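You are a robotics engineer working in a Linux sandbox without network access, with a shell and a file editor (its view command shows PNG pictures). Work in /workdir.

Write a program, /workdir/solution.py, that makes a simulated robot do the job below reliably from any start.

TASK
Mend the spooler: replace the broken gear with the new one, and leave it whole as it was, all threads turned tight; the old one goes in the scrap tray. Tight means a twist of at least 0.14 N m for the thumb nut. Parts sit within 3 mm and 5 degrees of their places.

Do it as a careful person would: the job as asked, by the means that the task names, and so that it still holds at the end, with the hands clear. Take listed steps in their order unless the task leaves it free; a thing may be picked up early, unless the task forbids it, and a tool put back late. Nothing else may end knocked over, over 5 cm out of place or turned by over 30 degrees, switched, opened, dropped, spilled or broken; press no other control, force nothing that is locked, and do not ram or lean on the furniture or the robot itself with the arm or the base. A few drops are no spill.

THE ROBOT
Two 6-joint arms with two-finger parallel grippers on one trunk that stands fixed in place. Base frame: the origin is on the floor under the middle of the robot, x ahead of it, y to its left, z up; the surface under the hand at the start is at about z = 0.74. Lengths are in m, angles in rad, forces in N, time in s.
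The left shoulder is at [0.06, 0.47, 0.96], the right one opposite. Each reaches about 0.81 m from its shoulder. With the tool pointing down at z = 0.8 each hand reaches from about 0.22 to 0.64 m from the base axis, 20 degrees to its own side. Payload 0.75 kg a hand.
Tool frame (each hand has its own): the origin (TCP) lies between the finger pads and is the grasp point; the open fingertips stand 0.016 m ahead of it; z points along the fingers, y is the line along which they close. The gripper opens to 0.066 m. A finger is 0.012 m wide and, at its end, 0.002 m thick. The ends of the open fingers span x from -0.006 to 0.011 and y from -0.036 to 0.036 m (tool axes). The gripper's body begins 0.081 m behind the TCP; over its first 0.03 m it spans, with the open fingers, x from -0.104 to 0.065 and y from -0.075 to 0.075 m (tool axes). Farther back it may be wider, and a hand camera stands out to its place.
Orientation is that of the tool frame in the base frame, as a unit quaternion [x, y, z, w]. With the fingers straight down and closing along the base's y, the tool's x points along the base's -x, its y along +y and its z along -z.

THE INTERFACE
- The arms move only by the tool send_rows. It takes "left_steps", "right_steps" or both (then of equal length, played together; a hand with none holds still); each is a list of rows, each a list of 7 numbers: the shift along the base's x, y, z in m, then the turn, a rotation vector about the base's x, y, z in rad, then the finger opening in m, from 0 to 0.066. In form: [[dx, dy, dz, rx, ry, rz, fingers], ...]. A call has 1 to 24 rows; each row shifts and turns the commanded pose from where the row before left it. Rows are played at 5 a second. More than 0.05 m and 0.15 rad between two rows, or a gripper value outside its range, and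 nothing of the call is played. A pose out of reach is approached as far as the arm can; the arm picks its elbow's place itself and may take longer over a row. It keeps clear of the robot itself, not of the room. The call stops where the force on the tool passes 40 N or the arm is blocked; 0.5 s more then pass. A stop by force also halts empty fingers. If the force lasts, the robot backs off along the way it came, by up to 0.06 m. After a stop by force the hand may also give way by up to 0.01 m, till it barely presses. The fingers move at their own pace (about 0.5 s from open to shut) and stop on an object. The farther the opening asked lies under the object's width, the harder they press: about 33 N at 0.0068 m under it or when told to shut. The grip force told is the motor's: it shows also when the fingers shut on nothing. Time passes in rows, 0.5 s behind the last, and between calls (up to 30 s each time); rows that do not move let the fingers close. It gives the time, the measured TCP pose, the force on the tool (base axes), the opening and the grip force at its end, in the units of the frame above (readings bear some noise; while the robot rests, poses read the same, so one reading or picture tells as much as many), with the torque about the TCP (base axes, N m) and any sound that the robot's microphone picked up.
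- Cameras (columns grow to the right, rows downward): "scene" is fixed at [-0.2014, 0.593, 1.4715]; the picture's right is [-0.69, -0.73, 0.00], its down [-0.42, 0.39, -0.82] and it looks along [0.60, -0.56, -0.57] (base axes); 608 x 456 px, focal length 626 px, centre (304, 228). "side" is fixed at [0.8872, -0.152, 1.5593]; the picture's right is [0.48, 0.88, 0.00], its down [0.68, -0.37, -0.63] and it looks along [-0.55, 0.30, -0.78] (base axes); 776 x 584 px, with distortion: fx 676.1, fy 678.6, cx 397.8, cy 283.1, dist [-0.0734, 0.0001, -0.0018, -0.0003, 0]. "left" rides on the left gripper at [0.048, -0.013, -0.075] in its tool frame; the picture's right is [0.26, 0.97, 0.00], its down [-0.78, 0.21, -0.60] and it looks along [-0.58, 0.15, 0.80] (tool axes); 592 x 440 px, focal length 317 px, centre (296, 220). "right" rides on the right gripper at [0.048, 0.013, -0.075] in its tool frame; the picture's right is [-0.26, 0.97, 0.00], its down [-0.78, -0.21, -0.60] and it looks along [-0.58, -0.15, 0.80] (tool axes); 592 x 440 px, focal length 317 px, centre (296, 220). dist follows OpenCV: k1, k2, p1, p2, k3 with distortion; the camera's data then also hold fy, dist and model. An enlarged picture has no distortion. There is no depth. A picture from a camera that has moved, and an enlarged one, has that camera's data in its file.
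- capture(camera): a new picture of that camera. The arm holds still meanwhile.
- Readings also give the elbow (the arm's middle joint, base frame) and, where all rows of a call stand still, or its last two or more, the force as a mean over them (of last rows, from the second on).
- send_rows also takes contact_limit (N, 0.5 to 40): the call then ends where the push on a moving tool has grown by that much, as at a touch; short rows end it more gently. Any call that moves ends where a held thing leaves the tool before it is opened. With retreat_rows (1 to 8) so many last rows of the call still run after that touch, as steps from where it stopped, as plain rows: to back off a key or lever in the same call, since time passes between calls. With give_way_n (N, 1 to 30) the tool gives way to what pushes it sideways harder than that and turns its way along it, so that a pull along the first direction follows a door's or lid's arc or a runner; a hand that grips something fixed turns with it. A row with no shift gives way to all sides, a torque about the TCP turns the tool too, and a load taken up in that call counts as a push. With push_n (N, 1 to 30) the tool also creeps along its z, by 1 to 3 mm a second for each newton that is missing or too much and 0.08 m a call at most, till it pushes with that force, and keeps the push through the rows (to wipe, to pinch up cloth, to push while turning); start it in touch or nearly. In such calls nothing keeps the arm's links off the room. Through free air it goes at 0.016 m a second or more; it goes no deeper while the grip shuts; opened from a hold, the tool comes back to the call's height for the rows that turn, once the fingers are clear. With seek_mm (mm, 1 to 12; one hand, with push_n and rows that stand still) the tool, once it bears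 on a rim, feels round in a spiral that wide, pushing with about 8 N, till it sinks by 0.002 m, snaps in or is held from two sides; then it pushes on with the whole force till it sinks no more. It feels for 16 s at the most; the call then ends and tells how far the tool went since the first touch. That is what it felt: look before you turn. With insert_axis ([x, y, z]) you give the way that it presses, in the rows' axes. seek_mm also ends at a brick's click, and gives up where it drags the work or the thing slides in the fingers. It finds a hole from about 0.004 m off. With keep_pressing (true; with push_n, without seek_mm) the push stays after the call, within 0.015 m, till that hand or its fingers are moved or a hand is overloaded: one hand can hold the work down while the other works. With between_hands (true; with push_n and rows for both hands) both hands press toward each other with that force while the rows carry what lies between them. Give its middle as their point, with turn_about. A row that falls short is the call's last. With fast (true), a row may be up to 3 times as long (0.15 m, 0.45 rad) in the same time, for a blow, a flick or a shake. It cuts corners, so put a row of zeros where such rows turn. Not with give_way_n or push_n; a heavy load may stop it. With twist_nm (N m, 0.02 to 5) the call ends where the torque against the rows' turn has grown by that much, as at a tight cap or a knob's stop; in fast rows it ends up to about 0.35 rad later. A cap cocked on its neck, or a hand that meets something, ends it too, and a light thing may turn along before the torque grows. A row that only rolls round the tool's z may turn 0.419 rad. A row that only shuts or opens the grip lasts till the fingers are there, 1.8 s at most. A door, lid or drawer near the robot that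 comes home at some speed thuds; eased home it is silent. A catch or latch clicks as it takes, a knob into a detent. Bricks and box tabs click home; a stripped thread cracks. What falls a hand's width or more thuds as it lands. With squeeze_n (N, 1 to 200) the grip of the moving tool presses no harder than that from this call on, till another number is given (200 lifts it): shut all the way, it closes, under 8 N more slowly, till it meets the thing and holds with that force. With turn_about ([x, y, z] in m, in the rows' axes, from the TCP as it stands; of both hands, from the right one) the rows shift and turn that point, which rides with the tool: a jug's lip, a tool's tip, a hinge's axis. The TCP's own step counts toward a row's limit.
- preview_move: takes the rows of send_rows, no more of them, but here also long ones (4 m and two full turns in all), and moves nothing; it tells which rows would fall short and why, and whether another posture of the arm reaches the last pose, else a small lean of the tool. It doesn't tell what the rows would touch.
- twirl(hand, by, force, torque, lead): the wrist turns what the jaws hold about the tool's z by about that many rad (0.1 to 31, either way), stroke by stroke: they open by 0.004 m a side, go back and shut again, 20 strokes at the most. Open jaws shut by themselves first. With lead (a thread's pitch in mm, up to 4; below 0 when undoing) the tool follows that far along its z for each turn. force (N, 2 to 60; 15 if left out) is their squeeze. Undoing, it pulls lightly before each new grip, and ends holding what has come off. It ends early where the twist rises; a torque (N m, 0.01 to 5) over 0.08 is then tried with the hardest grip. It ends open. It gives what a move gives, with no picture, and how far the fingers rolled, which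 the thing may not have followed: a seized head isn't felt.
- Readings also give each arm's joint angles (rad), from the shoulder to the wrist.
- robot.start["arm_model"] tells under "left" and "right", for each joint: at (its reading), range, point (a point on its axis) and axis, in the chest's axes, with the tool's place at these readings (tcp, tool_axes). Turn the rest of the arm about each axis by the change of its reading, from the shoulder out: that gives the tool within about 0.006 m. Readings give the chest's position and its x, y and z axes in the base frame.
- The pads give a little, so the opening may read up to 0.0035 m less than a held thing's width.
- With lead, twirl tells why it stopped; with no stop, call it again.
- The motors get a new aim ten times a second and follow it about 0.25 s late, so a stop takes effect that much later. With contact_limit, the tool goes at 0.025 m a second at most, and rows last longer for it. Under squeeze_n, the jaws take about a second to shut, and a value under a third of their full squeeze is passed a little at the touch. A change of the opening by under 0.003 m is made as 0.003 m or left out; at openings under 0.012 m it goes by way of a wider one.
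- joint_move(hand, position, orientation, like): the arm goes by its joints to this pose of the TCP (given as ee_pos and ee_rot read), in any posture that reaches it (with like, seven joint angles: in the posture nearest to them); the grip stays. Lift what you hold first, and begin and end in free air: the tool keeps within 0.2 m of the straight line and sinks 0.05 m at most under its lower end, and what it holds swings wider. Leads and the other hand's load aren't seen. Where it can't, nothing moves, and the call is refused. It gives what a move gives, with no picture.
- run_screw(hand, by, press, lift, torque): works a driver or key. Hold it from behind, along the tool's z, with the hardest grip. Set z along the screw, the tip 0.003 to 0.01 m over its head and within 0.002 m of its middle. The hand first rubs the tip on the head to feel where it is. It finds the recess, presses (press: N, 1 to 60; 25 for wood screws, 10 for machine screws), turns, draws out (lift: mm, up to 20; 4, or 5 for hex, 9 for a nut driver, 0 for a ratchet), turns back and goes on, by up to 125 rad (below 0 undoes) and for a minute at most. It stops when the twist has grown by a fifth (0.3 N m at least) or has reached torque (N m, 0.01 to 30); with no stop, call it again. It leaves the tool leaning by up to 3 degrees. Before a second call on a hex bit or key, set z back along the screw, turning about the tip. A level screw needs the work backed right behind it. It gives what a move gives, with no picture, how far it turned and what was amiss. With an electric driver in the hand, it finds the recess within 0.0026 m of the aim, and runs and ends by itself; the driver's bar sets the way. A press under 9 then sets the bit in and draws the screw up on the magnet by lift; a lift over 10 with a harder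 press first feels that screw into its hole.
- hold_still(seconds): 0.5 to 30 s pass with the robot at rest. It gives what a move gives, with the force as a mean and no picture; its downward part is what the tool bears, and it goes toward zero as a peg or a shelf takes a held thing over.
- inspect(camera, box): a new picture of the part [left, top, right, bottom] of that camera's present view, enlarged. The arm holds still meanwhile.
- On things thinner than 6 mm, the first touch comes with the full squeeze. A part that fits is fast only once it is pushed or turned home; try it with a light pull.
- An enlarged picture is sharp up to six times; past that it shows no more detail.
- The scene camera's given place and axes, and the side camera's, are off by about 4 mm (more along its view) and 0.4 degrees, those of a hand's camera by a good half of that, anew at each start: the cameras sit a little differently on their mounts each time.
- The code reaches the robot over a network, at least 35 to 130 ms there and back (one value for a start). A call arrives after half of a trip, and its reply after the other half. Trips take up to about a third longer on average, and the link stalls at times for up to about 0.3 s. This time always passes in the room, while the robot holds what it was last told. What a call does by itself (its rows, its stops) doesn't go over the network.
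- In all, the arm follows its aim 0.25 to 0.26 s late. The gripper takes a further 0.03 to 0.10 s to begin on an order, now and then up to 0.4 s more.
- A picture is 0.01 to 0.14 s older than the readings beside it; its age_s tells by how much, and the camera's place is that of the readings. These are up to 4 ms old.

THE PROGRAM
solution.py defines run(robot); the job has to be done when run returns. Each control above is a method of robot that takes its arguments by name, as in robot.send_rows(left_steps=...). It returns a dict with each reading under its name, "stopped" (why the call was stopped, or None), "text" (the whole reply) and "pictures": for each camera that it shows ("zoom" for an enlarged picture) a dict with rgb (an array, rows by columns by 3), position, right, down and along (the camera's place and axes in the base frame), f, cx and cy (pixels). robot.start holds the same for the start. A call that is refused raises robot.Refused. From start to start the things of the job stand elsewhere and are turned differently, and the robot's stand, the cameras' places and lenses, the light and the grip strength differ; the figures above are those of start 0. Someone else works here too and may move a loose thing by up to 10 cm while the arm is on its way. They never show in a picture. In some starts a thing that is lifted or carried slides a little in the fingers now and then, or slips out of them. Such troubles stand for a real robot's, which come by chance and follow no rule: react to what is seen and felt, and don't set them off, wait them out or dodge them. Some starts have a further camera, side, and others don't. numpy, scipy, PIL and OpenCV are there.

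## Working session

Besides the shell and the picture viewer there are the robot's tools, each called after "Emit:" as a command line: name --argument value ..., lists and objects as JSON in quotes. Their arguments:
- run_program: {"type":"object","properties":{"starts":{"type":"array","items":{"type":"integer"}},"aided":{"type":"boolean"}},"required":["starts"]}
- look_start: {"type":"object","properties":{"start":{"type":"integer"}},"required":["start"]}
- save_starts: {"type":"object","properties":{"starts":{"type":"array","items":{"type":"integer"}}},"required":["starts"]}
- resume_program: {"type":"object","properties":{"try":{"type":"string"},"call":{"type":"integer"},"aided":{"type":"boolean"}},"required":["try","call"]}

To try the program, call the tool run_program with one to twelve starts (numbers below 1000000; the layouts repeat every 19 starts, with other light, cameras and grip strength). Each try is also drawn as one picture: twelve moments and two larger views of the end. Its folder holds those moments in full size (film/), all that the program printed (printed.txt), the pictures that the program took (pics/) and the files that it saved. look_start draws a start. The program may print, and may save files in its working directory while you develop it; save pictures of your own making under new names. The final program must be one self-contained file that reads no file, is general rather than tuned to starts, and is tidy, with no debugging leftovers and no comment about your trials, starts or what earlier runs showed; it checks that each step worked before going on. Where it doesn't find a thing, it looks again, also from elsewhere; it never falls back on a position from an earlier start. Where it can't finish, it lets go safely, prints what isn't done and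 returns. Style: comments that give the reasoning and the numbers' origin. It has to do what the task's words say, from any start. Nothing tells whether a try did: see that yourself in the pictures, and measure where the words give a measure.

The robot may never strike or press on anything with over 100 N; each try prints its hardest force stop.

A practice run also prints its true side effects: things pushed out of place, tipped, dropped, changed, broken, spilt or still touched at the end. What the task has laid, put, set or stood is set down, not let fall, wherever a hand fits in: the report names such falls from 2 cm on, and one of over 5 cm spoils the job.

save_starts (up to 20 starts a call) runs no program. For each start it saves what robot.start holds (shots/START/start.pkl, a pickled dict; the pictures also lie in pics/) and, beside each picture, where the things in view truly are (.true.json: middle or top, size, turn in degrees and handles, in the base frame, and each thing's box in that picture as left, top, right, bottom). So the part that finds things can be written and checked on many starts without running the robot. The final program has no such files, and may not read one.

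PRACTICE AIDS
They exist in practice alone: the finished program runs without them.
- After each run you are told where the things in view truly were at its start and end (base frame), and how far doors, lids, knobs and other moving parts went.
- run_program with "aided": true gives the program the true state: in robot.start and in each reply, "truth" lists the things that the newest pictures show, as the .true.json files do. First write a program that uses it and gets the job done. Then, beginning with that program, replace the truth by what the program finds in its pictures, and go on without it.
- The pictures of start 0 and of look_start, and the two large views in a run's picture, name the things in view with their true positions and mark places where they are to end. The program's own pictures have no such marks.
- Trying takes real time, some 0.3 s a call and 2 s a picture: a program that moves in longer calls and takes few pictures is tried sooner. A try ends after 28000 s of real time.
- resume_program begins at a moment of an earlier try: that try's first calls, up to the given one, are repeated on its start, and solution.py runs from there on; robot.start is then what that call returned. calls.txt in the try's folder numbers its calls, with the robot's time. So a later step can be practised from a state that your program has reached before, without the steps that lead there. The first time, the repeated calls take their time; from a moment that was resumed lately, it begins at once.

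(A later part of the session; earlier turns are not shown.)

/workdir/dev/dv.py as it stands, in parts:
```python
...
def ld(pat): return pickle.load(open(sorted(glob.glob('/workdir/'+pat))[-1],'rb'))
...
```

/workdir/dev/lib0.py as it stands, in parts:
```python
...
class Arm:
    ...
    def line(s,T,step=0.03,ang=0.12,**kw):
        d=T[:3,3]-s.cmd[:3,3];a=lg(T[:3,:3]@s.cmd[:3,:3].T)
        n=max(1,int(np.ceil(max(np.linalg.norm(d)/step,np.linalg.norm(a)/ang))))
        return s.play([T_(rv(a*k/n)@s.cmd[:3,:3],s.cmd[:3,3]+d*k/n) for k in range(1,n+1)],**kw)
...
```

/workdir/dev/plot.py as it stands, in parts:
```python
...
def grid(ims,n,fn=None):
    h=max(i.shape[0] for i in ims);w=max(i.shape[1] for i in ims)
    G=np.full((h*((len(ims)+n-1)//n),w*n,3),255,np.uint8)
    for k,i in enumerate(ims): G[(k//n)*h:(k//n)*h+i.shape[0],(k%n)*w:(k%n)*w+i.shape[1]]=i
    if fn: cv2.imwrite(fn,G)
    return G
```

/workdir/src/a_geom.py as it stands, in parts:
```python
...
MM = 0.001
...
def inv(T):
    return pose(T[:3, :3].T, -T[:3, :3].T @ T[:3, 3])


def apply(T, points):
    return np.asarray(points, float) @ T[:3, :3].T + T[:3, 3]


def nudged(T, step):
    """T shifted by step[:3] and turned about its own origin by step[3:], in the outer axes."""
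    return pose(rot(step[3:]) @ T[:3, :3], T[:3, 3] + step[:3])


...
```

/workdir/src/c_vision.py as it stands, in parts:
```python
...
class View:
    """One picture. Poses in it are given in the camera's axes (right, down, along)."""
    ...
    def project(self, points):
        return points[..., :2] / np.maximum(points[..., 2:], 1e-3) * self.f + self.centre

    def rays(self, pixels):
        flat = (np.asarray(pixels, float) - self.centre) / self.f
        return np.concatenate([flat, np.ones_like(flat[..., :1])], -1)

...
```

```bash
cd /workdir; cat src/b_mesh.py src/c_vision.py
```

```text
# ---------------------------------------------------------------- shapes of the things

# Typical RGB of each surface where it faces up. Only the direction of the contrast between two
# surfaces is used, so the light and the colour cast matter little.
PAINTS = {"table": (105, 122, 145), "teal": (35, 80, 102), "cream": (200, 185, 160),
          "white": (200, 195, 195), "red": (150, 32, 36), "wood": (195, 155, 110),
          "brass": (140, 95, 20), "orange": (185, 80, 35), "grey": (62, 60, 62),
          "steel": (120, 120, 125), "glass": (110, 138, 135), "black": (18, 18, 18)}
PAINT_INDEX = {name: i for i, name in enumerate(PAINTS)}
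PAINT_RGB = np.array(list(PAINTS.values()), float)


class Mesh:
    """Flat four-sided faces, and the edges between them."""

    def __init__(self, quads, paint, edges, sides):
        self.quads, self.paint, self.edges, self.sides = quads, paint, edges, sides
        self.normals = unit(np.cross(quads[:, 2] - quads[:, 0], quads[:, 3] - quads[:, 1]))
        bend = (self.normals[sides[:, 0]] * self.normals[sides[:, 1]]).sum(1)
        self.sharp = bend < np.cos(32 * DEG)

    def __add__(self, other):
        return Mesh(np.r_[self.quads, other.quads], np.r_[self.paint, other.paint],
                    np.r_[self.edges, other.edges], np.r_[self.sides, other.sides + len(self.quads)])

    def moved(self, T):
        return Mesh(apply(T, self.quads), self.paint, apply(T, self.edges), self.sides)


def joined(meshes):
    return sum(meshes[1:], meshes[0])


def loft(rings, paint):
    """A skin over rings of points (mm). The rings run anticlockwise, and follow each other
    outward along the underside, up the flank and inward along the top."""
    a = np.array(rings, float) * MM
    b = np.roll(a, -1, axis=1)
    face = np.arange((len(a) - 1) * a.shape[1]).reshape(len(a) - 1, -1)
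    quads = np.stack([a[:-1], b[:-1], b[1:], a[1:]], 2).reshape(-1, 4, 3)
    edges = np.r_[np.stack([a[1:-1], b[1:-1]], 2).reshape(-1, 2, 3),
                  np.stack([a[:-1], a[1:]], 2).reshape(-1, 2, 3)]
    sides = np.r_[np.stack([face[:-1], face[1:]], 2).reshape(-1, 2),
                  np.stack([np.roll(face, 1, axis=1), face], 2).reshape(-1, 2)]
    return Mesh(quads, np.full(len(quads), PAINT_INDEX[paint]), edges, sides)


def ring(radius, z, y=0.0, angles=np.arange(40) * 9 * DEG):
    return np.c_[radius * np.cos(angles), y + radius * np.sin(angles), np.full(len(angles), z)]


def lathe(profile, paint, y=0.0):
    """A turned body from its (radius, height) profile."""
    return loft([ring(r, z, y) for r, z in profile], paint)


def rounded(x, y0, y1, corner, z):
    """A rectangle from -x to x and y0 to y1 with round corners."""
    arc = np.linspace(0, 90 * DEG, 7 if corner else 1)
    centres = [(x - corner, y1 - corner), (corner - x, y1 - corner),
               (corner - x, y0 + corner), (x - corner, y0 + corner)]
    return np.concatenate([ring(corner, z, cy, arc + k * 90 * DEG) + (cx, 0, 0)
                           for k, (cx, cy) in enumerate(centres)])


def capped(rings, paint):
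    """A solid from its rings, closed at both ends."""
    ends = [np.broadcast_to(np.mean(r, 0), np.shape(r)) for r in (rings[0], rings[-1])]
    return loft([ends[0], *rings, ends[1]], paint)


def block(x, y0, y1, z0, z1, paint, corner=0.0):
    return capped([rounded(x, y0, y1, corner, z) for z in (z0, z1)], paint)


def gear(teeth, under, top, paint, tip=2.0):
    """A module 2 gear, 12 mm thick, with a tooth on its x axis. under and top are the turned
    profiles of its two faces."""
    half = np.array([-1.95, -1.5, -0.6, 0.6, 1.5, 1.95])
    radii = teeth + np.minimum([-2.5, 0, 2, 2, 0, -2.5], tip)
    angles = (np.arange(teeth)[:, None] * 2 * np.pi / teeth + half / radii).ravel()
    profile = [*under, (np.tile(radii, teeth), 0), (np.tile(radii, teeth), 12), *top]
    return loft([ring(r, z, angles=angles) for r, z in profile], paint)


def stroke(points, z, width=1.3):
    """A pen line through (x, y) points."""
    points = np.array(points, float)
    ends = unit(np.diff(points, axis=0))
    along = unit(np.r_[ends[:1], ends[1:] + ends[:-1], ends[-1:]])
    side = np.c_[along[:, 1], -along[:, 0]] * width / 2
    middle = np.r_[points, points[::-1]]
    outline = middle + np.r_[side, -side[::-1]]
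    return loft([np.c_[p, np.full(len(p), h)] for p, h in
                 ((outline, z), (outline, z + 0.02), (middle, z + 0.02))], "white")


# ---------------------------------------------------------------- fitting a shape to a picture

# Brightness and two opponent colours; colour counts more, since shadows change brightness alone.
OPPONENT = np.array([[0.25, 0.35, 0.15], [1.0, -1.0, 0.0], [0.0, -1.0, 1.0]]).T


class View:
    """One picture. Poses in it are given in the camera's axes (right, down, along)."""

    def __init__(self, picture):
        self.rgb = picture["rgb"]
        self.f = picture["f"]
        self.centre = np.array([picture["cx"], picture["cy"]]) - 0.5
        self.size = np.array(self.rgb.shape[1::-1])
        axes = np.array([picture["right"], picture["down"], picture["along"]]).T
        self.camera = pose(Rotation.from_matrix(axes).as_matrix(), picture["position"])
        self.tones = self.rgb.astype(np.float32) @ OPPONENT.astype(np.float32)

    def project(self, points):
        return points[..., :2] / np.maximum(points[..., 2:], 1e-3) * self.f + self.centre

    def rays(self, pixels):
        flat = (np.asarray(pixels, float) - self.centre) / self.f
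        return np.concatenate([flat, np.ones_like(flat[..., :1])], -1)

    def holds(self, pixels, margin=0):
        return ((pixels > margin) & (pixels < self.size - 1 - margin)).all(-1)


def sample(image, pixels):
    pixels = pixels.astype(np.float32)
    return cv2.remap(image, pixels[..., 0], pixels[..., 1], cv2.INTER_LINEAR,
                     borderMode=cv2.BORDER_REPLICATE)


def cast(view, scene, pixels):
    """Depth and index of the nearest face of the scene at each pixel (inf and -1 for none)."""
    faces = np.flatnonzero(((scene.normals * scene.quads[:, 0]).sum(1) < 0)
                           & (scene.quads[..., 2].min(1) > 2 * MM))
    corners = view.project(scene.quads[faces]).astype(np.float32)
    low, high, p = corners.min(1), corners.max(1), pixels.astype(np.float32)
    i, j = np.nonzero((p[:, :1] >= low[:, 0]) & (p[:, :1] <= high[:, 0])
                      & (p[:, 1:] >= low[:, 1]) & (p[:, 1:] <= high[:, 1]))
    a = corners[j] - p[i, None]
    b = np.roll(a, -1, axis=1)
    inside = (a[..., 0] * b[..., 1] - a[..., 1] * b[..., 0] <= 1e-3).all(1)
    i, j = i[inside], faces[j[inside]]
    reach = ((scene.normals[j] * scene.quads[j, 0]).sum(1)
             / np.minimum((scene.normals[j] * view.rays(pixels[i])).sum(1), -1e-9))
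    order = np.argsort(-reach)
    depth, face = np.full(len(pixels), np.inf), np.full(len(pixels), -1)
    depth[i[order]], face[i[order]] = reach[order], j[order]
    return depth, face


class Outline:
    """Points on the edges of a mesh that show in a view, each with the edge's direction and the
    contrast expected across it. around is what else stands in the view, up is the world's up."""

    def __init__(self, view, mesh, T, around=None, up=None, count=900):
        self.view = view
        body = mesh.moved(T)
        scene = body if around is None else body + around
        front = ((body.normals * body.quads[:, 0]).sum(1) < 0)[body.sides]
        drawn = (front[:, 0] != front[:, 1]) | (front[:, 0] & body.sharp)
        edge = np.flatnonzero(drawn & (body.edges[..., 2].min(1) > 10 * MM))
        ends = view.project(body.edges[edge])
        near = ((ends.max(1) > 0) & (ends.min(1) < view.size)).all(1)
        edge, length = edge[near], norm(ends[near, 1] - ends[near, 0])
        run = np.r_[0, np.cumsum(length)]
        marks = np.arange(0.5, run[-1], max(2.0, run[-1] / (2 * count)))
        k = np.searchsorted(run, marks) - 1
        edge, part = edge[k], (marks - run[k]) / length[k]
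        self.edge, self.part = edge, part
        self.along = mesh.edges[edge, 1] - mesh.edges[edge, 0]
        self.points = mesh.edges[edge, 0] + part[:, None] * self.along

        seen, pixels, across = self.placed(T)
        depth, face = cast(view, scene, np.r_[pixels + 0.6 * across, pixels - 0.6 * across])
        depth, face = depth.reshape(2, -1), face.reshape(2, -1)
        # Upright faces get about half the light of level ones.
        up = -view.camera[2, :3] if up is None else up
        light = np.where(face < 0, 1.0, 0.62 + 0.38 * np.clip(scene.normals[face] @ up, -0.5, 1))
        paint = np.where(face < 0, PAINT_INDEX["table"], scene.paint[face])
        tone = PAINT_RGB[paint] * light[..., None] @ OPPONENT
        contrast = tone[0] - tone[1]
        self.contrast = unit(contrast)
        self.paints = paint.T
        nearer = depth < seen[:, 2] - 1.0 * MM - 2 * seen[:, 2] / view.f
        free = ~nearer.all(0) & ~(nearer & (face >= len(body.quads))).any(0)
        self.keep(free & view.holds(pixels, 3) & (norm(contrast) > 14))

    def keep(self, which):
        for name in ("edge", "part", "along", "points", "contrast", "paints"):
            setattr(self, name, getattr(self, name)[which])

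    def placed(self, T):
        """The points in the camera's axes, their pixels and the edge normals in the picture."""
        seen = apply(T, self.points)
        pixels = self.view.project(seen)
        tangent = unit(self.view.project(seen + 1e-3 * self.along @ T[:3, :3].T) - pixels)
        return seen, pixels, np.c_[-tangent[:, 1], tangent[:, 0]]

    def search(self, T, reach):
        """Look across each edge for the three best steps of the expected contrast."""
        _, self.pixels, self.across = self.placed(T)
        offsets = np.arange(-reach - 2, reach + 2.1, 0.5)
        tangent = np.c_[self.across[:, 1], -self.across[:, 0]]
        lines = self.pixels[:, None] + offsets[:, None] * self.across[:, None]
        tones = sum(sample(self.view.tones, lines + s * tangent[:, None]) for s in (-1, 0, 1)) / 3
        tones = cv2.GaussianBlur(tones, (7, 1), 1.4)
        step = tones[:, 4:] - tones[:, :-4]
        score = (step * self.contrast[:, None]).sum(2)
        score -= 0.4 * np.sqrt(np.maximum((step ** 2).sum(2) - score ** 2, 0))
        left, mid, right = score[:, :-2], score[:, 1:-1], score[:, 2:]
        peaks = np.where((mid > left) & (mid >= right) & (mid > 4), mid, 0)
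        best = np.argsort(-peaks, axis=1)[:, :3]
        left, mid, right, peaks = (np.take_along_axis(v, best, 1) for v in (left, mid, right, peaks))
        fine = 0.25 * (right - left) / np.maximum(2 * mid - left - right, 1e-6)
        self.found = offsets[3:-3][best] + np.clip(fine, -0.25, 0.25)
        self.strength = peaks ** 2 / (peaks ** 2 + 9.0 ** 2) * peaks / np.maximum(peaks[:, :1], 1e-6)

    def misses(self, T, spread):
        """For each point: pixels to the edge found, its weight, and how a nudge of T moves it."""
        seen = apply(T, self.points)
        moved = ((self.view.project(seen) - self.pixels) * self.across).sum(1)
        miss = self.found - moved[:, None]
        weight = self.strength / (1 + (miss / spread) ** 2) ** 2
        total = weight.sum(1)
        flat = (self.across * seen[:, :2]).sum(1) / seen[:, 2]
        pull = np.c_[self.across, -flat] * self.view.f / seen[:, 2:]
        return ((weight * miss).sum(1) / np.maximum(total, 1e-9), np.minimum(total, 1),
                np.c_[pull, np.cross(seen - T[:3, 3], pull)])

    def best_shift(self, T, reach, blur):
        """The shift in pixels that lays most of the outline on edges, and how well it then fits."""
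        _, pixels, across = self.placed(T)
        tones = cv2.GaussianBlur(self.view.tones, (0, 0), blur)
        slopes = np.dstack([cv2.Sobel(tones, -1, 1, 0), cv2.Sobel(tones, -1, 0, 1)]) * blur / 4
        slopes = np.pad(slopes, ((reach, reach), (reach, reach), (0, 0)))
        wanted = np.c_[self.contrast * across[:, :1], self.contrast * across[:, 1:]]
        stride, votes = max(1, int(blur)), 0
        chosen = np.flatnonzero(self.view.holds(pixels))[::max(1, len(pixels) // 300)]
        for (x, y), w in zip(np.rint(pixels[chosen]).astype(int), wanted[chosen].astype(np.float32)):
            patch = slopes[y:y + 2 * reach + 1:stride, x:x + 2 * reach + 1:stride]
            votes = votes + np.clip(patch @ w / 25, -0.3, 1)
        if not len(chosen):
            return np.zeros(2), 0.0
        row, column = np.unravel_index(np.argmax(votes), votes.shape)
        return np.array([column, row]) * stride - reach, votes.max() / len(chosen)


class Fit:
    """A mesh's pose T in the camera's axes, with the share of its outline that lies on edges
    (support), the number of such points and the information matrix of the pose."""

    def __init__(self, views, mesh, T, prior, doubt, around=None, up=None, reaches=(8, 4, 2)):
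        """The views share one camera pose. doubt is the prior's information matrix."""
        base = min(view.f for view in views)
        for reach in reaches:
            self.outlines = [Outline(view, mesh, T, around, up) for view in views]
            self.outlines = [o for o in self.outlines if len(o.points) > 5]
            scales = [np.sqrt(o.view.f / base) for o in self.outlines]
            for outline, scale in zip(self.outlines, scales):
                outline.search(T, np.ceil(reach * scale) + 1)
            for spread in np.geomspace(reach, max(reach / 3, 1.0), 5):
                self.information, pull = doubt.copy(), doubt @ gap(prior, T)
                for outline, scale in zip(self.outlines, scales):
                    miss, weight, jacobian = outline.misses(T, spread * scale)
                    # Neighbouring points err alike, so each counts as if good to about 2 pixels.
                    weight = weight / (2 * spread * scale) ** 2
                    self.information += jacobian.T @ (jacobian * weight[:, None])
                    pull += jacobian.T @ (weight * miss)
                T = nudged(T, np.linalg.solve(self.information, pull))
        self.T = T
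        hits = np.concatenate([[0]] + [o.misses(T, 1.5 * s)[1] for o, s in zip(self.outlines, scales)])
        self.support, self.count = hits.mean(), hits.sum()


def doubt_of(metres, radians, axes=np.eye(3)):
    """An information matrix from standard deviations along and about the given axes."""
    both = np.kron(np.eye(2), axes)
    spread = np.r_[np.broadcast_to(metres, 3), np.broadcast_to(radians, 3)]
    return both @ np.diag(spread ** -2.0) @ both.T


def search(view, mesh, T, reach, around=None, up=None, rolls=(0,), blur=2.0):
    """T turned about the camera so that the outline lies on edges, within reach pixels."""
    outline = Outline(view, mesh, T, around, up)
    if len(outline.points) < 20:
        return T, 0.0
    middle = unit(apply(T, outline.points).mean(0))
    found = []
    for roll in rolls:
        rolled = pose(rot(middle * roll)) @ T
        offset, score = outline.best_shift(rolled, int(reach), blur)
        aim = unit(view.rays(view.project(middle) + offset))
        found.append((pose(swing(middle, aim)) @ rolled, score))
    return max(found, key=lambda f: f[1])
```

```bash
cd /workdir; cat dev/models.py dev/dv.py dev/lib0.py dev/exp1.py; cat dev/plot.py
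```

```text
P0=dict(px=48,py0=-89,py1=121,pc=14,pz=14,pf=1.2,tx=-37.6,ty=0.,ts=1.0,tz=14.,
  tabx=12,taby0=-111,taby1=143,tabz=4,scr0=-100,scr1=132,scrr=4.8,scrz=6.5,
  postr=6,pinr=3,piny0=-68,piny1=104,pinz=40,gz=16,cgy=58,sgy=-38,cgrec=30.3,
  hubr=11,hubz=60,knoby=48,knobr=9,knobz0=25,knobz=54,knobc=3,armx=7.5,armz0=15.5,armz1=22,bossr=9,
  flr=29.5,flz0=13,flz1=16,c0=20,c1=14,cz=96,chub=11.5,nutr=11.3,nutz=13,nuth=3.3,nutc=2,
  cgph=0.,sgph=0.,
  fa0=6,ft0=2,fz0=16,fa1=18,ft1=25,fb1=18,fx0=0.)
def letters(P):
    top,bot,mid=3.2,-3.2,0.15
    ar=np.linspace(-90,90,7)*DEG
    bowl=lambda y,x0,x1,w:[(x0,y)]+[((x0+x1)/2+(x1-x0)/2*np.sin(a),y-w+ (x1-x0)/2*0.9*(1-np.cos(a))) for a in ar]+[(x1,y)]
    L=[[(bot,y),(top,y)] for y in (2.65,-1.4,-10.45,-14.7,-17.1,-32.2,-52.6,-58.25,-64.3)]
    L+=[[(mid,2.65),(mid,-1.4)],[(bot,-3.35),(top,-5.6)],[(bot,-8.3),(top,-6.1)],[(top-.3,-10.9),(bot+.3,-14.3)],
        [(-2.7,-52.6),(-2.7,-56.7)],[(-2.7,-58.25),(-2.7,-62.8)],[(0,-58.25),(0,-62.4)],[(2.7,-58.25),(2.7,-62.6)],[(-.4,-66.6),(bot,-68.6)]]
    L+=[bowl(-17.1,-2.7,2.7,4.45),bowl(-32.2,-0.5,2.7,3.95),bowl(-64.3,-0.3,2.7,4.2)]
    a=np.linspace(0,2*np.pi,17)
    L+=[np.c_[2.75*np.cos(a),y+2.62*np.sin(a)] for y in (-40.65,-47.7)]
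    return joined([stroke(np.array(l)*P['ts']+[P['tx'],P['ty']],P['tz'],1.2) for l in L])
def m_base(P):
    f=P['pf']
    plate=capped([rounded(P['px']-i,P['py0']+i,P['py1']-i,P['pc']-i,z) for i,z in ((0,0),(0,P['pz']-f),(f,P['pz']))],'teal')
    M=[plate,letters(P),block(P['tabx'],P['taby0'],P['py0'],0,P['tabz'],'teal'),block(P['tabx'],P['py1'],P['taby1'],0,P['tabz'],'teal')]
    for y in (P['piny0'],P['piny1']):
        M+=[lathe([(P['postr'],14),(P['postr'],30),(0,30)],'teal',y),lathe([(P['pinr'],30),(P['pinr'],P['pinz']-1),(P['pinr']-1,P['pinz']),(0,P['pinz'])],'steel',y)]
    M+=[gear(36,[(0,0)],[(P['cgrec'],12),(P['cgrec'],10.5),(10,10.5),(10,22),(0,22)],'cream').moved(shift(0,P['cgy']*MM,P['gz']*MM)@spin(z=P['cgph']*DEG))]
    M+=[gear(16,[(0,0)],[(10,12),(10,22),(0,22)],'cream').moved(shift(0,P['sgy']*MM,P['gz']*MM)@spin(z=P['sgph']*DEG))]
    return joined(M)
def m_crank(P):
    r,k,y,c=P['hubr'],P['knobr'],P['knoby'],P['knobc'];h=P['hubz']-38
    return joined([lathe([(0,0),(r,0),(r,h),(0,h)],'red'),block(P['armx'],0,y,P['armz0'],h-.02,'red'),
      lathe([(0,P['armz0']),(P['bossr'],P['armz0']),(P['bossr'],h),(0,h)],'red',y),
      lathe([(0,P['knobz0']),(k,P['knobz0']),(k,P['knobz']-c),(k-c,P['knobz']),(0,P['knobz'])],'wood',y)])
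def m_cone(P):
    return lathe([(0,0),(P['chub'],0),(P['chub'],P['flz0']),(P['flr'],P['flz0']),(P['flr'],P['flz1']),(P['c0'],P['flz1']),(P['c1'],P['cz']),(0,P['cz'])],'white')
def m_nut(P):
    return lathe([(P['nuth'],0),(8,0),(8,P['nutc']),(P['nutr'],P['nutc']),(P['nutr'],P['nutz']),(P['nuth'],P['nutz']),(P['nuth'],0)],'brass')
def m_old(P): return gear(22,[(5.2,0)],[(5.2,12),(5.2,0)],'grey',tip=-0.5)
def m_all(P):
    return joined([m_base(P),m_crank(P).moved(shift(0,P['cgy']*MM,38*MM)),m_cone(P).moved(shift(0,P['sgy']*MM,38*MM)),m_nut(P).moved(shift(0,0,36*MM))])
def m_fingers(P,w):
    out=[]
    for s in (1,-1):
        R=[[(-P['fa1'],0,-40),(P['fa1'],0,-40),(P['fb1'],P['ft1'],-40),(-P['fb1'],P['ft1'],-40)],
           [(-P['fa0'],0,P['fz0']),(P['fa0'],0,P['fz0']),(P['fa0'],P['ft0'],P['fz0']),(-P['fa0'],P['ft0'],P['fz0'])]]
        out.append(capped([np.array(r) for r in R],'black').moved(spin(z=np.pi*(s<0))@shift(0,w/2,0)))
    return joined(out)
import sys,glob,pickle,time
sys.path.insert(0,'/workdir/dev')
for f in ('src/a_geom.py','src/b_mesh.py','src/c_vision.py','dev/models.py'):
    exec(compile(open('/workdir/'+f).read(),f,'exec'))
from plot import panel,grid
np.set_printoptions(precision=3,suppress=True,linewidth=200)
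def draw(view,outline,T,scale=1,gamma=0.8,img=None):
    im=np.uint8(255*(view.rgb[...,::-1]/255.)**gamma) if img is None else img
    if scale!=1 and img is None: im=cv2.resize(im,None,fx=scale,fy=scale,interpolation=cv2.INTER_CUBIC)
    im=np.ascontiguousarray(im)
    _,px,_=outline.placed(T)
    w=outline.misses(T,1.5)[1] if hasattr(outline,'found') else np.ones(len(px))
    for p,v in zip(px,w):
        cv2.circle(im,tuple(np.int32(((p+.5)*scale-.5)*16)),13,(0,255,0) if v>0.4 else (255,0,255),-1,cv2.LINE_AA,4)
    return im
def drawfit(fit,k=0,scale=1): return draw(fit.outlines[k].view,fit.outlines[k],fit.T,scale)
def ld(pat): return pickle.load(open(sorted(glob.glob('/workdir/'+pat))[-1],'rb'))
def calibrate(build,P,names,groups,rounds=(6,4,3,2,2),sig=1.0,verbose=True):
    """groups: dicts with views,T,prior,doubt, optional around, key (passed to build), up"""
    P=dict(P);Pin=dict(P)
    for reach in rounds:
        keys=set(g.get('key') for g in groups)
        bk=lambda P,k: build(P) if k is None else build(P,k)
        M={k:bk(P,k) for k in keys}
        D={k:[(bk({**P,n:P[n]+0.01},k).edges-M[k].edges)/0.01 for n in names] for k in keys}
        H=np.eye(len(names))/sig**2;b=H@np.array([Pin[n]-P[n] for n in names])
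        for g in groups:
            k=g.get('key')
            f=Fit(g['views'],M[k],g['T'],g['prior'],g['doubt'],g.get('around'),g.get('up',g['T'][:3,2]),(reach,))
            g['T']=f.T;g['fit']=f
            A=np.zeros((6+len(names),)*2);A[:6,:6]=g['doubt'];c=np.zeros(6+len(names));c[:6]=g['doubt']@gap(g['prior'],f.T)
            base=min(v.f for v in g['views'])
            for o in f.outlines:
                s=np.sqrt(o.view.f/base)*max(reach/2,1.)
                miss,w,J=o.misses(f.T,s)
                Jp=np.array([((d[o.edge,0]*(1-o.part[:,None])+d[o.edge,1]*o.part[:,None])@f.T[:3,:3].T*J[:,:3]).sum(1) for d in D[k]]).T
                J=np.c_[J,Jp];w=w/4
                A+=J.T@(J*w[:,None]);c+=J.T@(w*miss)
            K=A[6:,:6]@np.linalg.inv(A[:6,:6])
            H+=A[6:,6:]-K@A[:6,6:];b+=c[6:]-K@c[:6]
        d=np.linalg.solve(H,b)
        for n,x in zip(names,d): P[n]+=x
        if verbose: print(reach,'support',np.mean([g['fit'].support for g in groups]).round(3),'max step',np.abs(d).max().round(3))
    sd=np.sqrt(np.diag(np.linalg.inv(H)))
    if verbose: print(' '.join(f'{n}={P[n]:.2f}({s:.2f})' for n,s in zip(names,sd)))
    return P
import numpy as np, time, pickle
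from scipy.spatial.transform import Rotation as Rot
np.set_printoptions(precision=4,suppress=True,linewidth=220)
J6=[0,1,3,4,5,6]
def rv(v): return Rot.from_rotvec(v).as_matrix()
def lg(R): return Rot.from_matrix(R).as_rotvec()
def T_(R,p):
    T=np.eye(4);T[:3,:3]=R;T[:3,3]=p;return T
DOWN=np.diag([-1.,1,-1])
class Arm:
    def __init__(s,robot,h):
        s.robot=robot;s.h=h;m=robot.start['arm_model'][h] if 'arm_model' in robot.start else pickle.load(open('/workdir/shots/0/start.pkl','rb'))['arm_model'][h]
        s.at=np.array(m['at'])[J6];s.ax=np.array(m['axis'])[J6];s.ax/=np.linalg.norm(s.ax,axis=1)[:,None]
        s.pt=np.array(m['point'])[J6]+[0,0,0.96]
        s.T0=T_(Rot.from_matrix(np.array(m['tool_axes']).T).as_matrix(),np.array(m['tcp'])+[0,0,0.96])
        s.r=robot.start;s.cmd=s.pose();s.w=0.066
    def pose(s): return T_(Rot.from_quat(s.r[s.h+'_ee_rot']).as_matrix(),s.r[s.h+'_ee_pos'])
    def fk(s,q,jac=False):
        A=np.eye(4);ax=[];pt=[]
        for i in range(6):
            ax.append(A[:3,:3]@s.ax[i]);pt.append(A[:3,:3]@s.pt[i]+A[:3,3])
            R=rv(s.ax[i]*(q[i]-s.at[i]));A=A@T_(R,s.pt[i]-R@s.pt[i])
        T=A@s.T0
        if not jac: return T
        return T,np.array([np.r_[np.cross(a,T[:3,3]-p),a] for a,p in zip(ax,pt)]).T
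    def ik(s,T,q=None):
        q=np.array(s.r[s.h+'_joint angles'])[J6] if q is None else q.copy()
        for _ in range(30):
            F,J=s.fk(q,True);e=np.r_[T[:3,3]-F[:3,3],lg(T[:3,:3]@F[:3,:3].T)]
            if np.abs(e).max()<1e-6:break
            d=np.linalg.solve(J.T@J+1e-6*np.eye(6),J.T@e);q+=d*min(1,0.3/np.abs(d).max())
        return q
    def q(s): return s.ik(s.pose())
    def play(s,Ts,w=None,**kw):
        if w is not None: s.w=w
        rows=[];c=s.cmd
        for T in Ts:
            rows.append([*map(float,T[:3,3]-c[:3,3]),*map(float,lg(T[:3,:3]@c[:3,:3].T)),s.w]);c=T
        for i in range(0,len(rows),24):
            s.r=s.robot.send_rows(**{s.h+'_steps':rows[i:i+24]},**kw)
            if s.r['stopped']: print('STOP',s.r['stopped']); s.cmd=s.pose(); return s.r
        s.cmd=c;return s.r
    def line(s,T,step=0.03,ang=0.12,**kw):
        d=T[:3,3]-s.cmd[:3,3];a=lg(T[:3,:3]@s.cmd[:3,:3].T)
        n=max(1,int(np.ceil(max(np.linalg.norm(d)/step,np.linalg.norm(a)/ang))))
        return s.play([T_(rv(a*k/n)@s.cmd[:3,:3],s.cmd[:3,3]+d*k/n) for k in range(1,n+1)],**kw)
def camT(p): return T_(Rot.from_matrix(np.array([p['right'],p['down'],p['along']]).T).as_matrix(),p['position'])
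def Rz(a): return rv([0,0,np.radians(a)])
def Ry(a): return rv([0,np.radians(a),0])
def Rx(a): return rv([np.radians(a),0,0])
inv=np.linalg.inv
def proj(p,T,X):
    X=(np.atleast_2d(X)-T[:3,3])@T[:3,:3]
    return X[:,:2]/X[:,2:]*p['f']+[p['cx'],p['cy']]
def save(name,obj): pickle.dump(obj,open(name+'.pkl','wb'))
def run(robot):
    tr={t['name']:t for t in robot.start['truth']}
    c=np.array(tr['thumb nut']['centre'])
    A={h:Arm(robot,h) for h in ('left','right')}
    main='left' if c[1]>0 else 'right'
    oth='right' if main=='left' else 'left'
    sg=1 if main=='left' else -1
    shots=[]
    def snap(a,tag):
        r=robot.capture(camera=a.h);shots.append((tag,a.h,{k:v for k,v in r.items() if k not in('pictures','truth','text')},r['pictures'][a.h]))
    for h in (oth,main):
        a=A[h];s=1 if h=='left' else -1
        a.line(T_(DOWN,[0.28,c[1]+s*0.2,0.95]))
        a.line(T_(DOWN,[0.28,c[1]+s*0.2,0.87]))
        for w in (0.066,0.044,0.022,0.0):
            a.play([a.cmd]*3,w=w);snap(a,'f')
        a.line(T_(DOWN,[0.28,c[1]+s*0.2,0.97]),w=0.066)
        if h==oth: a.line(T_(DOWN,[0.28,s*0.45,1.0]))
    a=A[main]
    rng=np.random.default_rng(int(c[0]*1000))
    for k in range(22):
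        yaw=[0,0,0,0,30,60,90,90,90,45,0,-30,-60,-90,-90,-90,-45,0,0,0,0,0][k]
        tilt=rng.uniform(0,25)*(k%3==1)
        d=np.array([c[0]-.06,c[1]-0.47*sg,0]);d/=np.linalg.norm(d)
        R=rv(np.cross(d,[0,0,1])*np.radians(tilt))@Rz(yaw)@DOWN
        p=np.r_[c[:2]+[0,0.02]+rng.uniform(-.02,.02,2)-d[:2]*0.02,rng.uniform(.905,.94)]+R[:,0]*0.02*[1,1,0]
        a.line(T_(R,p));snap(a,'v')
    save('shots',(c,robot.start['arm_model'],shots))
import numpy as np,cv2
def panel(series,title='',W=500,H=320):
    im=np.full((H,W,3),255,np.uint8)
    xs=np.concatenate([s[0] for s in series]);ys=np.concatenate([s[1] for s in series])
    x0,x1,y0,y1=xs.min(),xs.max(),ys.min(),ys.max()
    if x1==x0:x1+=1
    if y1==y0:y1+=1
    cols=[(200,0,0),(0,0,220),(0,150,0),(150,0,150),(0,140,200),(0,0,0)]
    f=lambda x,y:(int(45+(x-x0)/(x1-x0)*(W-55)),int(H-25-(y-y0)/(y1-y0)*(H-45)))
    for t in np.linspace(0,1,5):
        x=x0+t*(x1-x0);y=y0+t*(y1-y0)
        cv2.line(im,f(x,y0),f(x,y1),(220,220,220));cv2.line(im,f(x0,y),f(x1,y),(220,220,220))
        cv2.putText(im,f'{x:.3g}',(f(x,y0)[0]-15,H-8),0,0.4,(0,0,0));cv2.putText(im,f'{y:.3g}',(2,f(x0,y)[1]+4),0,0.4,(0,0,0))
    for s,c in zip(series,cols*5):
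        P=[f(x,y) for x,y in zip(s[0],s[1])]
        if len(s)<3:
            for p,q in zip(P,P[1:]): cv2.line(im,p,q,c,1,cv2.LINE_AA)
        for p in P: cv2.circle(im,p,2,c,-1)
    cv2.putText(im,title,(50,14),0,0.5,(0,0,0))
    return im
def grid(ims,n,fn=None):
    h=max(i.shape[0] for i in ims);w=max(i.shape[1] for i in ims)
    G=np.full((h*((len(ims)+n-1)//n),w*n,3),255,np.uint8)
    for k,i in enumerate(ims): G[(k//n)*h:(k//n)*h+i.shape[0],(k%n)*w:(k%n)*w+i.shape[1]]=i
    if fn: cv2.imwrite(fn,G)
    return G
```

View /workdir/start0/pics/000_side.png

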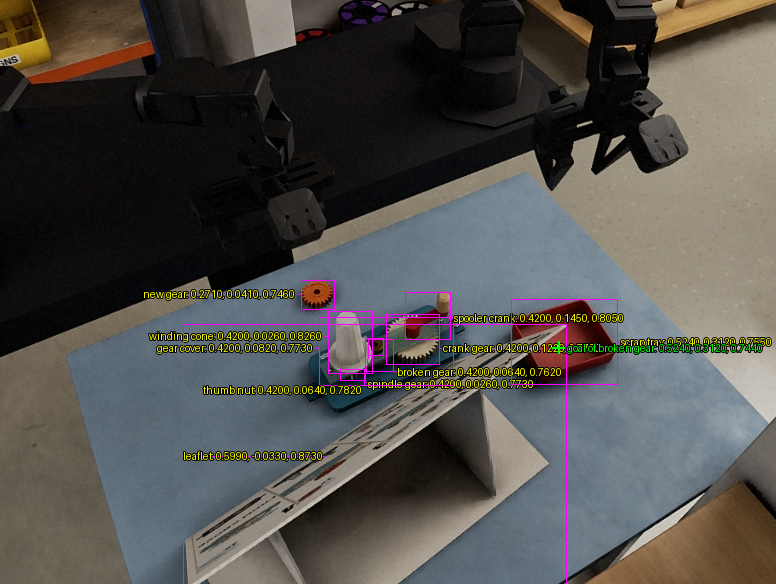

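```bash
cd /workdir; cat > /tmp/a.py <<'E'
exec(open('/workdir/dev/dv.py').read())
c,am,shots=ld('runs/009_start8/shots.pkl')
ims=[s[3]['rgb'][...,::-1] for s in shots]
grid([np.uint8(255*(i/255.)**0.6) for i in [ims[4],ims[5],ims[6],ims[8],ims[15],ims[22]]],3,'/tmp/v.png')
E
python3 /tmp/a.py
```

```text
(no output)
```

View /tmp/v.png

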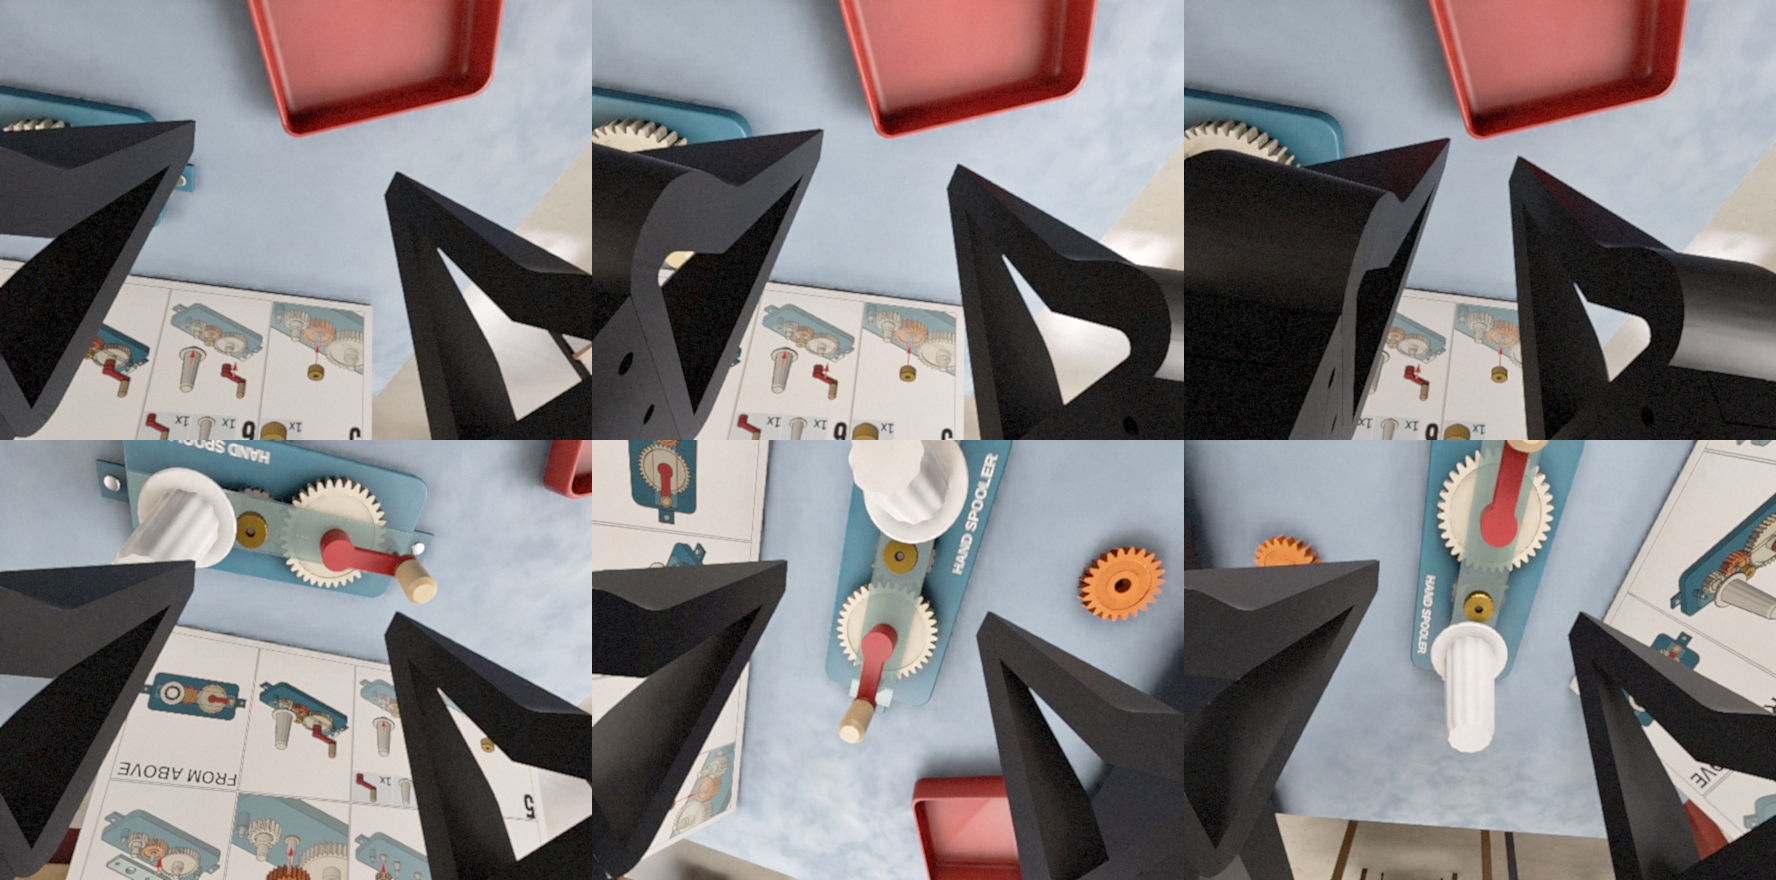

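```bash
cd /workdir; cat > /tmp/a.py <<'E'
exec(open('/workdir/dev/dv.py').read())
c,am,shots=ld('runs/009_start8/shots.pkl')
out=[]
for k in (4,5,6,7):
    i=shots[k][3]['rgb'][...,::-1]
    i=cv2.GaussianBlur(i,(0,0),0.6)
    i=np.uint8(255*np.clip(i/255.*2.5,0,1)**0.55)
    i=cv2.resize(i,None,fx=1.6,fy=1.6,interpolation=cv2.INTER_CUBIC)
    for x in range(0,592,50):
        cv2.line(i,(int((x+.5)*1.6),0),(int((x+.5)*1.6),8),(0,0,255));cv2.putText(i,str(x),(int(x*1.6)-10,22),0,0.4,(0,0,255))
        for y in range(0,440,50): cv2.circle(i,(int((x+.5)*1.6),int((y+.5)*1.6)),1,(0,0,255),-1)
    out.append(i)
grid(out,2,'/tmp/v.png')
E
python3 /tmp/a.py
```

```text
(no output)
```

View /tmp/v.png

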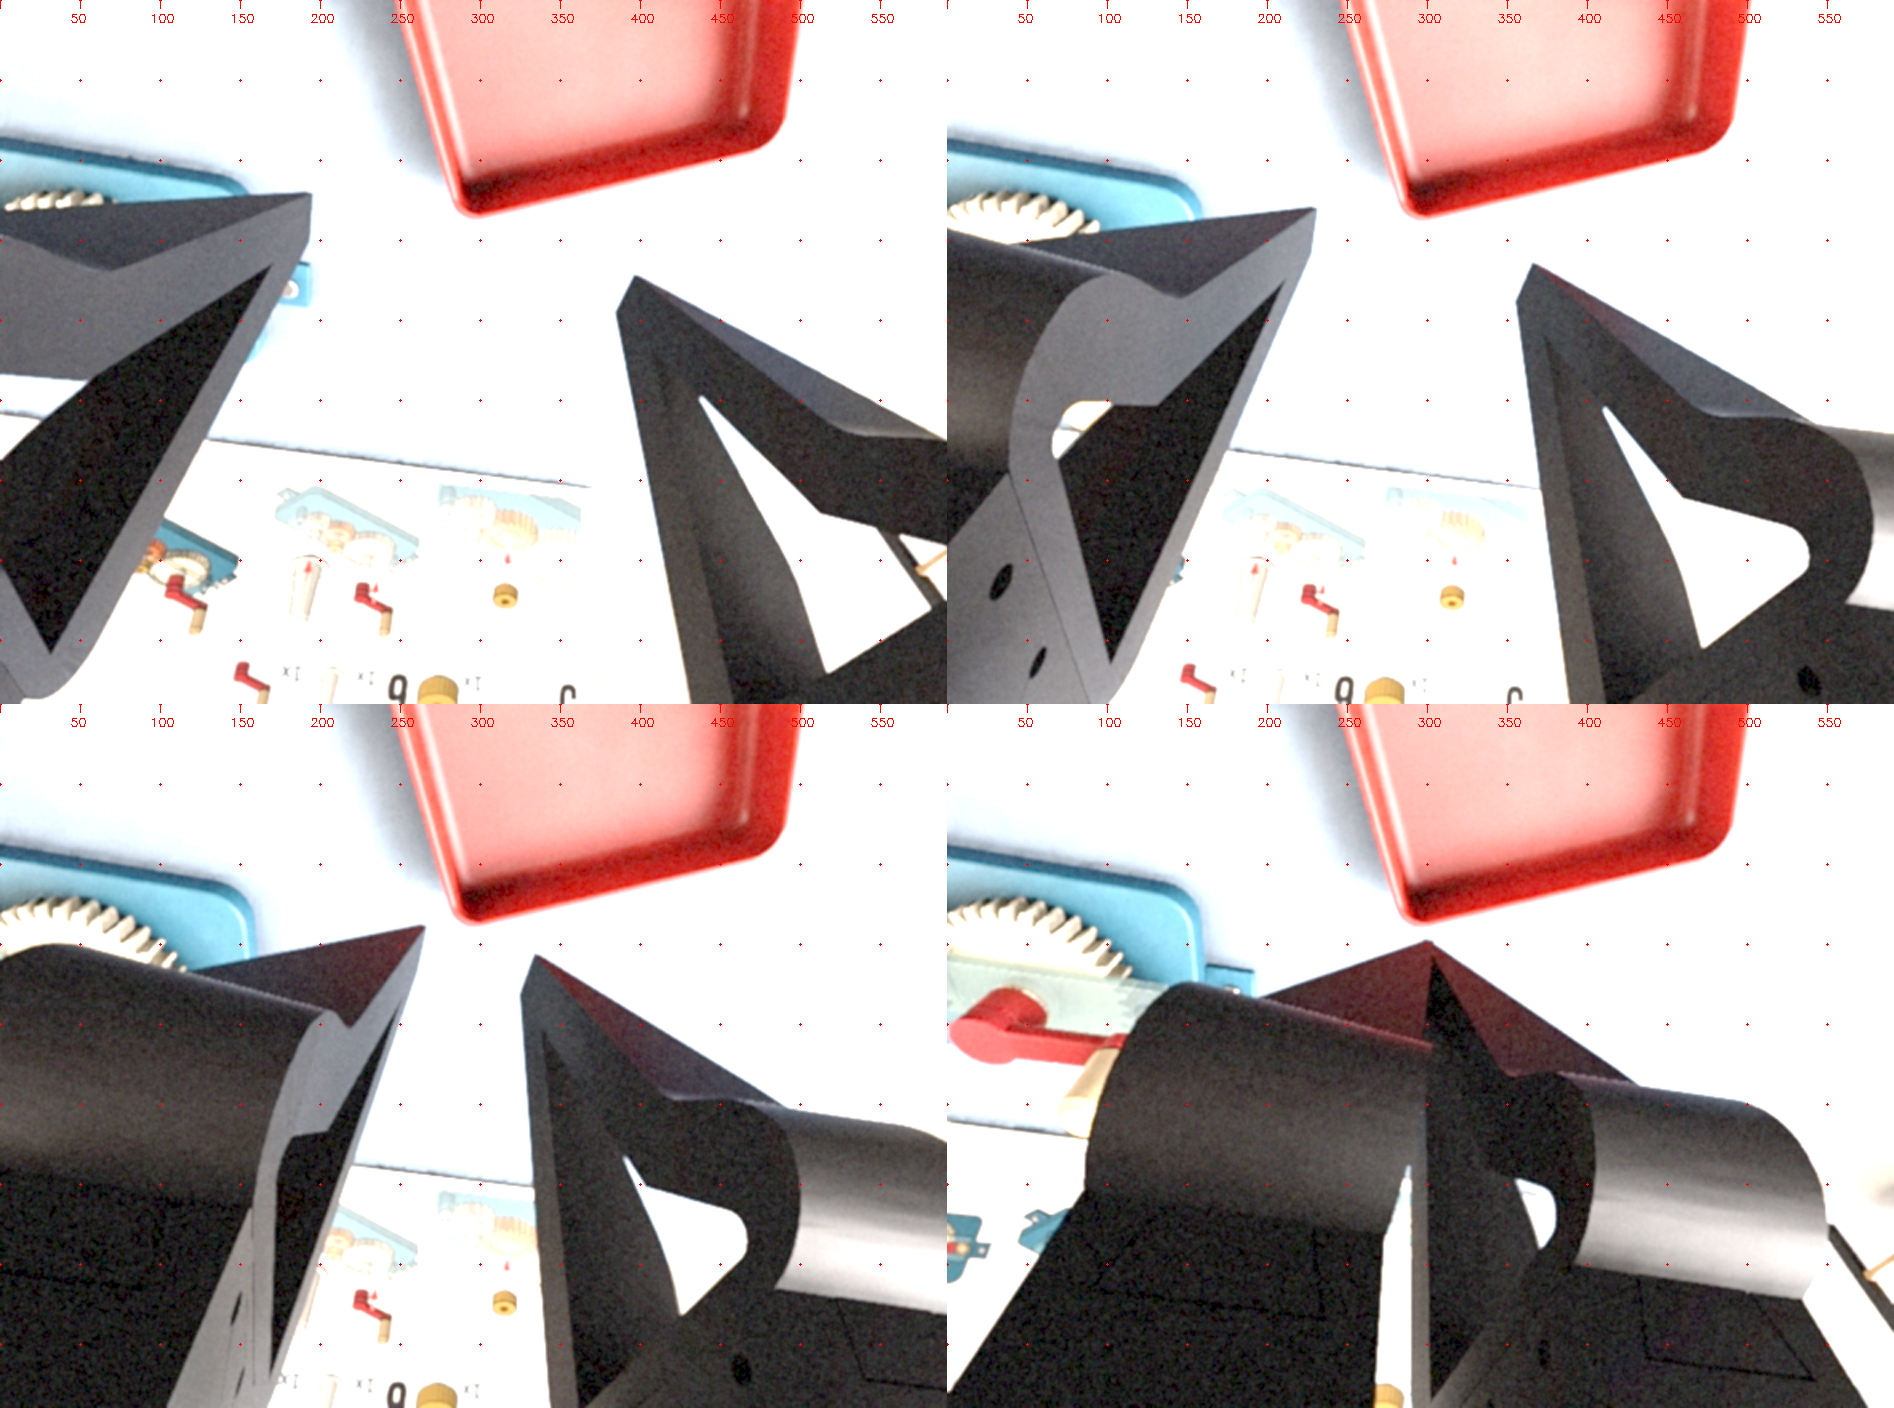

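```bash
cd /workdir; cat > /tmp/a.py <<'E'
exec(open('/workdir/dev/dv.py').read())
from scipy.optimize import least_squares
XN=pickle.load(open('dev/XN.pkl','rb'));X=XN['left'];print(X)
c,am,shots=ld('runs/009_start8/shots.pkl')
v=View(shots[4][3])
off={66:(0,0),44:(947,0),22:(0,704),0:(947,704)}
obs=[('t1',-1,66,311,194),('t1',1,66,636,276),('t1',-1,44,1315,209),('t1',1,44,1533,264),('t1',-1,22,424,927),('t1',1,22,536,955),
('t2',-1,66,309,241),('t2',1,66,616,313),('t2',-1,44,1312,252),('t2',1,44,1517,302),('t2',1,22,521,995),
('v',-1,66,108,270),('v',1,66,850,433),('v',-1,44,1185,296),('v',1,44,1712,413),('v',-1,22,349,1027),('v',1,22,668,1098),
('h',-1,66,272,263),('h',-1,44,1284,280),('h2',-1,66,51,652),('h2',-1,44,1111,665),('h2',1,0,1430,1405),
('k',-1,44,1010,475),('k',1,44,1845,602),('k',1,22,775,1288),('k',-1,22,252,1210),('k',1,0,1576,1265)]
names=sorted(set(o[0] for o in obs))
def px(o): return (np.array(o[3:])-off[o[2]]+.5)/1.6-.5
def res(x):
    C=inv(nudged(X,x[:6]));r=[]
    for o in obs:
        k=names.index(o[0]);p=x[6+3*k:9+3*k]
        r+=list(v.project(apply(C,np.array([p[0],o[1]*(o[2]/2+p[1]),p[2]])*MM))-px(o))
    return np.r_[r,x[:3]/.002,x[3:6]/.004]
s=least_squares(res,np.r_[np.zeros(6),np.tile([0,0,0.],len(names))]);print(s.x[:6]*1000,s.fun.round(1))
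for k,n in enumerate(names):print(n,s.x[6+3*k:9+3*k])
C=nudged(X,s.x[:6])
def bp(sg,w,u,vv,yy=0):
    d=C[:3,:3]@v.rays(px((0,0,w,u,vv)));t=((sg*(w/2+yy))*MM-C[1,3])/d[1];return (C[:3,3]+t*d)*1000
for a in [(1,44,1800,420),(1,44,1835,435),(1,44,1858,460),(1,44,1873,525),(1,44,1571,703),(1,66,691,703),(1,66,650,490),(1,22,551,1407),(-1,66,75,675),(-1,66,40,698),(1,22,740,1102),(1,22,785,1130),(1,22,800,1190)]:print(a,bp(*a))
E
python3 /tmp/a.py
```

```text
[[ 0.256 -0.776 -0.577  0.048]
 [ 0.967  0.206  0.153 -0.013]
 [-0.    -0.597  0.802 -0.074]
 [ 0.     0.     0.     1.   ]]
[ 0.     0.849  0.     7.092 -0.     2.314] [ 0.3  0.5 -0.3 -0.1  0.3  0.1  0.6 -0.2 -0.1 -0.1  0.5  0.1  0.3 -0.4  0.3  0.  -0.5  0.8 -0.3 -0.1  0.1 -0.4 -2.9 -0.  -0.3 -1.3 -3.1  1.2 -2.5 -0.8  3.1  0.6 -0.6 -1.5 -0.1  0.7  0.2 -0.7  0.1
  0.3  0.8  0.1  1.1 -0.1  0.7 -1.5 -0.1  2.3 -2.2  0.9  1.2 -1.9  3.   1.6  0.   0.4  0.   1.8 -0.   0.6]
h [0.868 2.231 3.197]
h2 [-16.964   6.403 -51.332]
k [ 18.25    7.476 -54.441]
t1 [ 6.743  0.827 21.765]
t2 [-2.268  0.278 20.615]
v [ 19.121   5.191 -34.433]
(1, 44, 1800, 420) [ 29.075  22.    -46.943]
(1, 44, 1835, 435) [ 30.274  22.    -49.594]
(1, 44, 1858, 460) [ 30.306  22.    -51.856]
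(1, 44, 1873, 525) [ 28.315  22.    -55.384]
(1, 44, 1571, 703) [-13.188  22.    -51.336]
(1, 66, 691, 703) [-16.264  33.    -49.311]
(1, 66, 650, 490) [-10.508  33.    -20.974]
(1, 22, 551, 1407) [ -8.299  11.    -53.955]
(-1, 66, 75, 675) [ -8.64  -33.    -55.805]
(-1, 66, 40, 698) [ -4.727 -33.    -58.865]
(1, 22, 740, 1102) [ 30.166  11.    -48.887]
(1, 22, 785, 1130) [ 31.761  11.    -53.049]
(1, 22, 800, 1190) [ 30.452  11.    -56.363]
```

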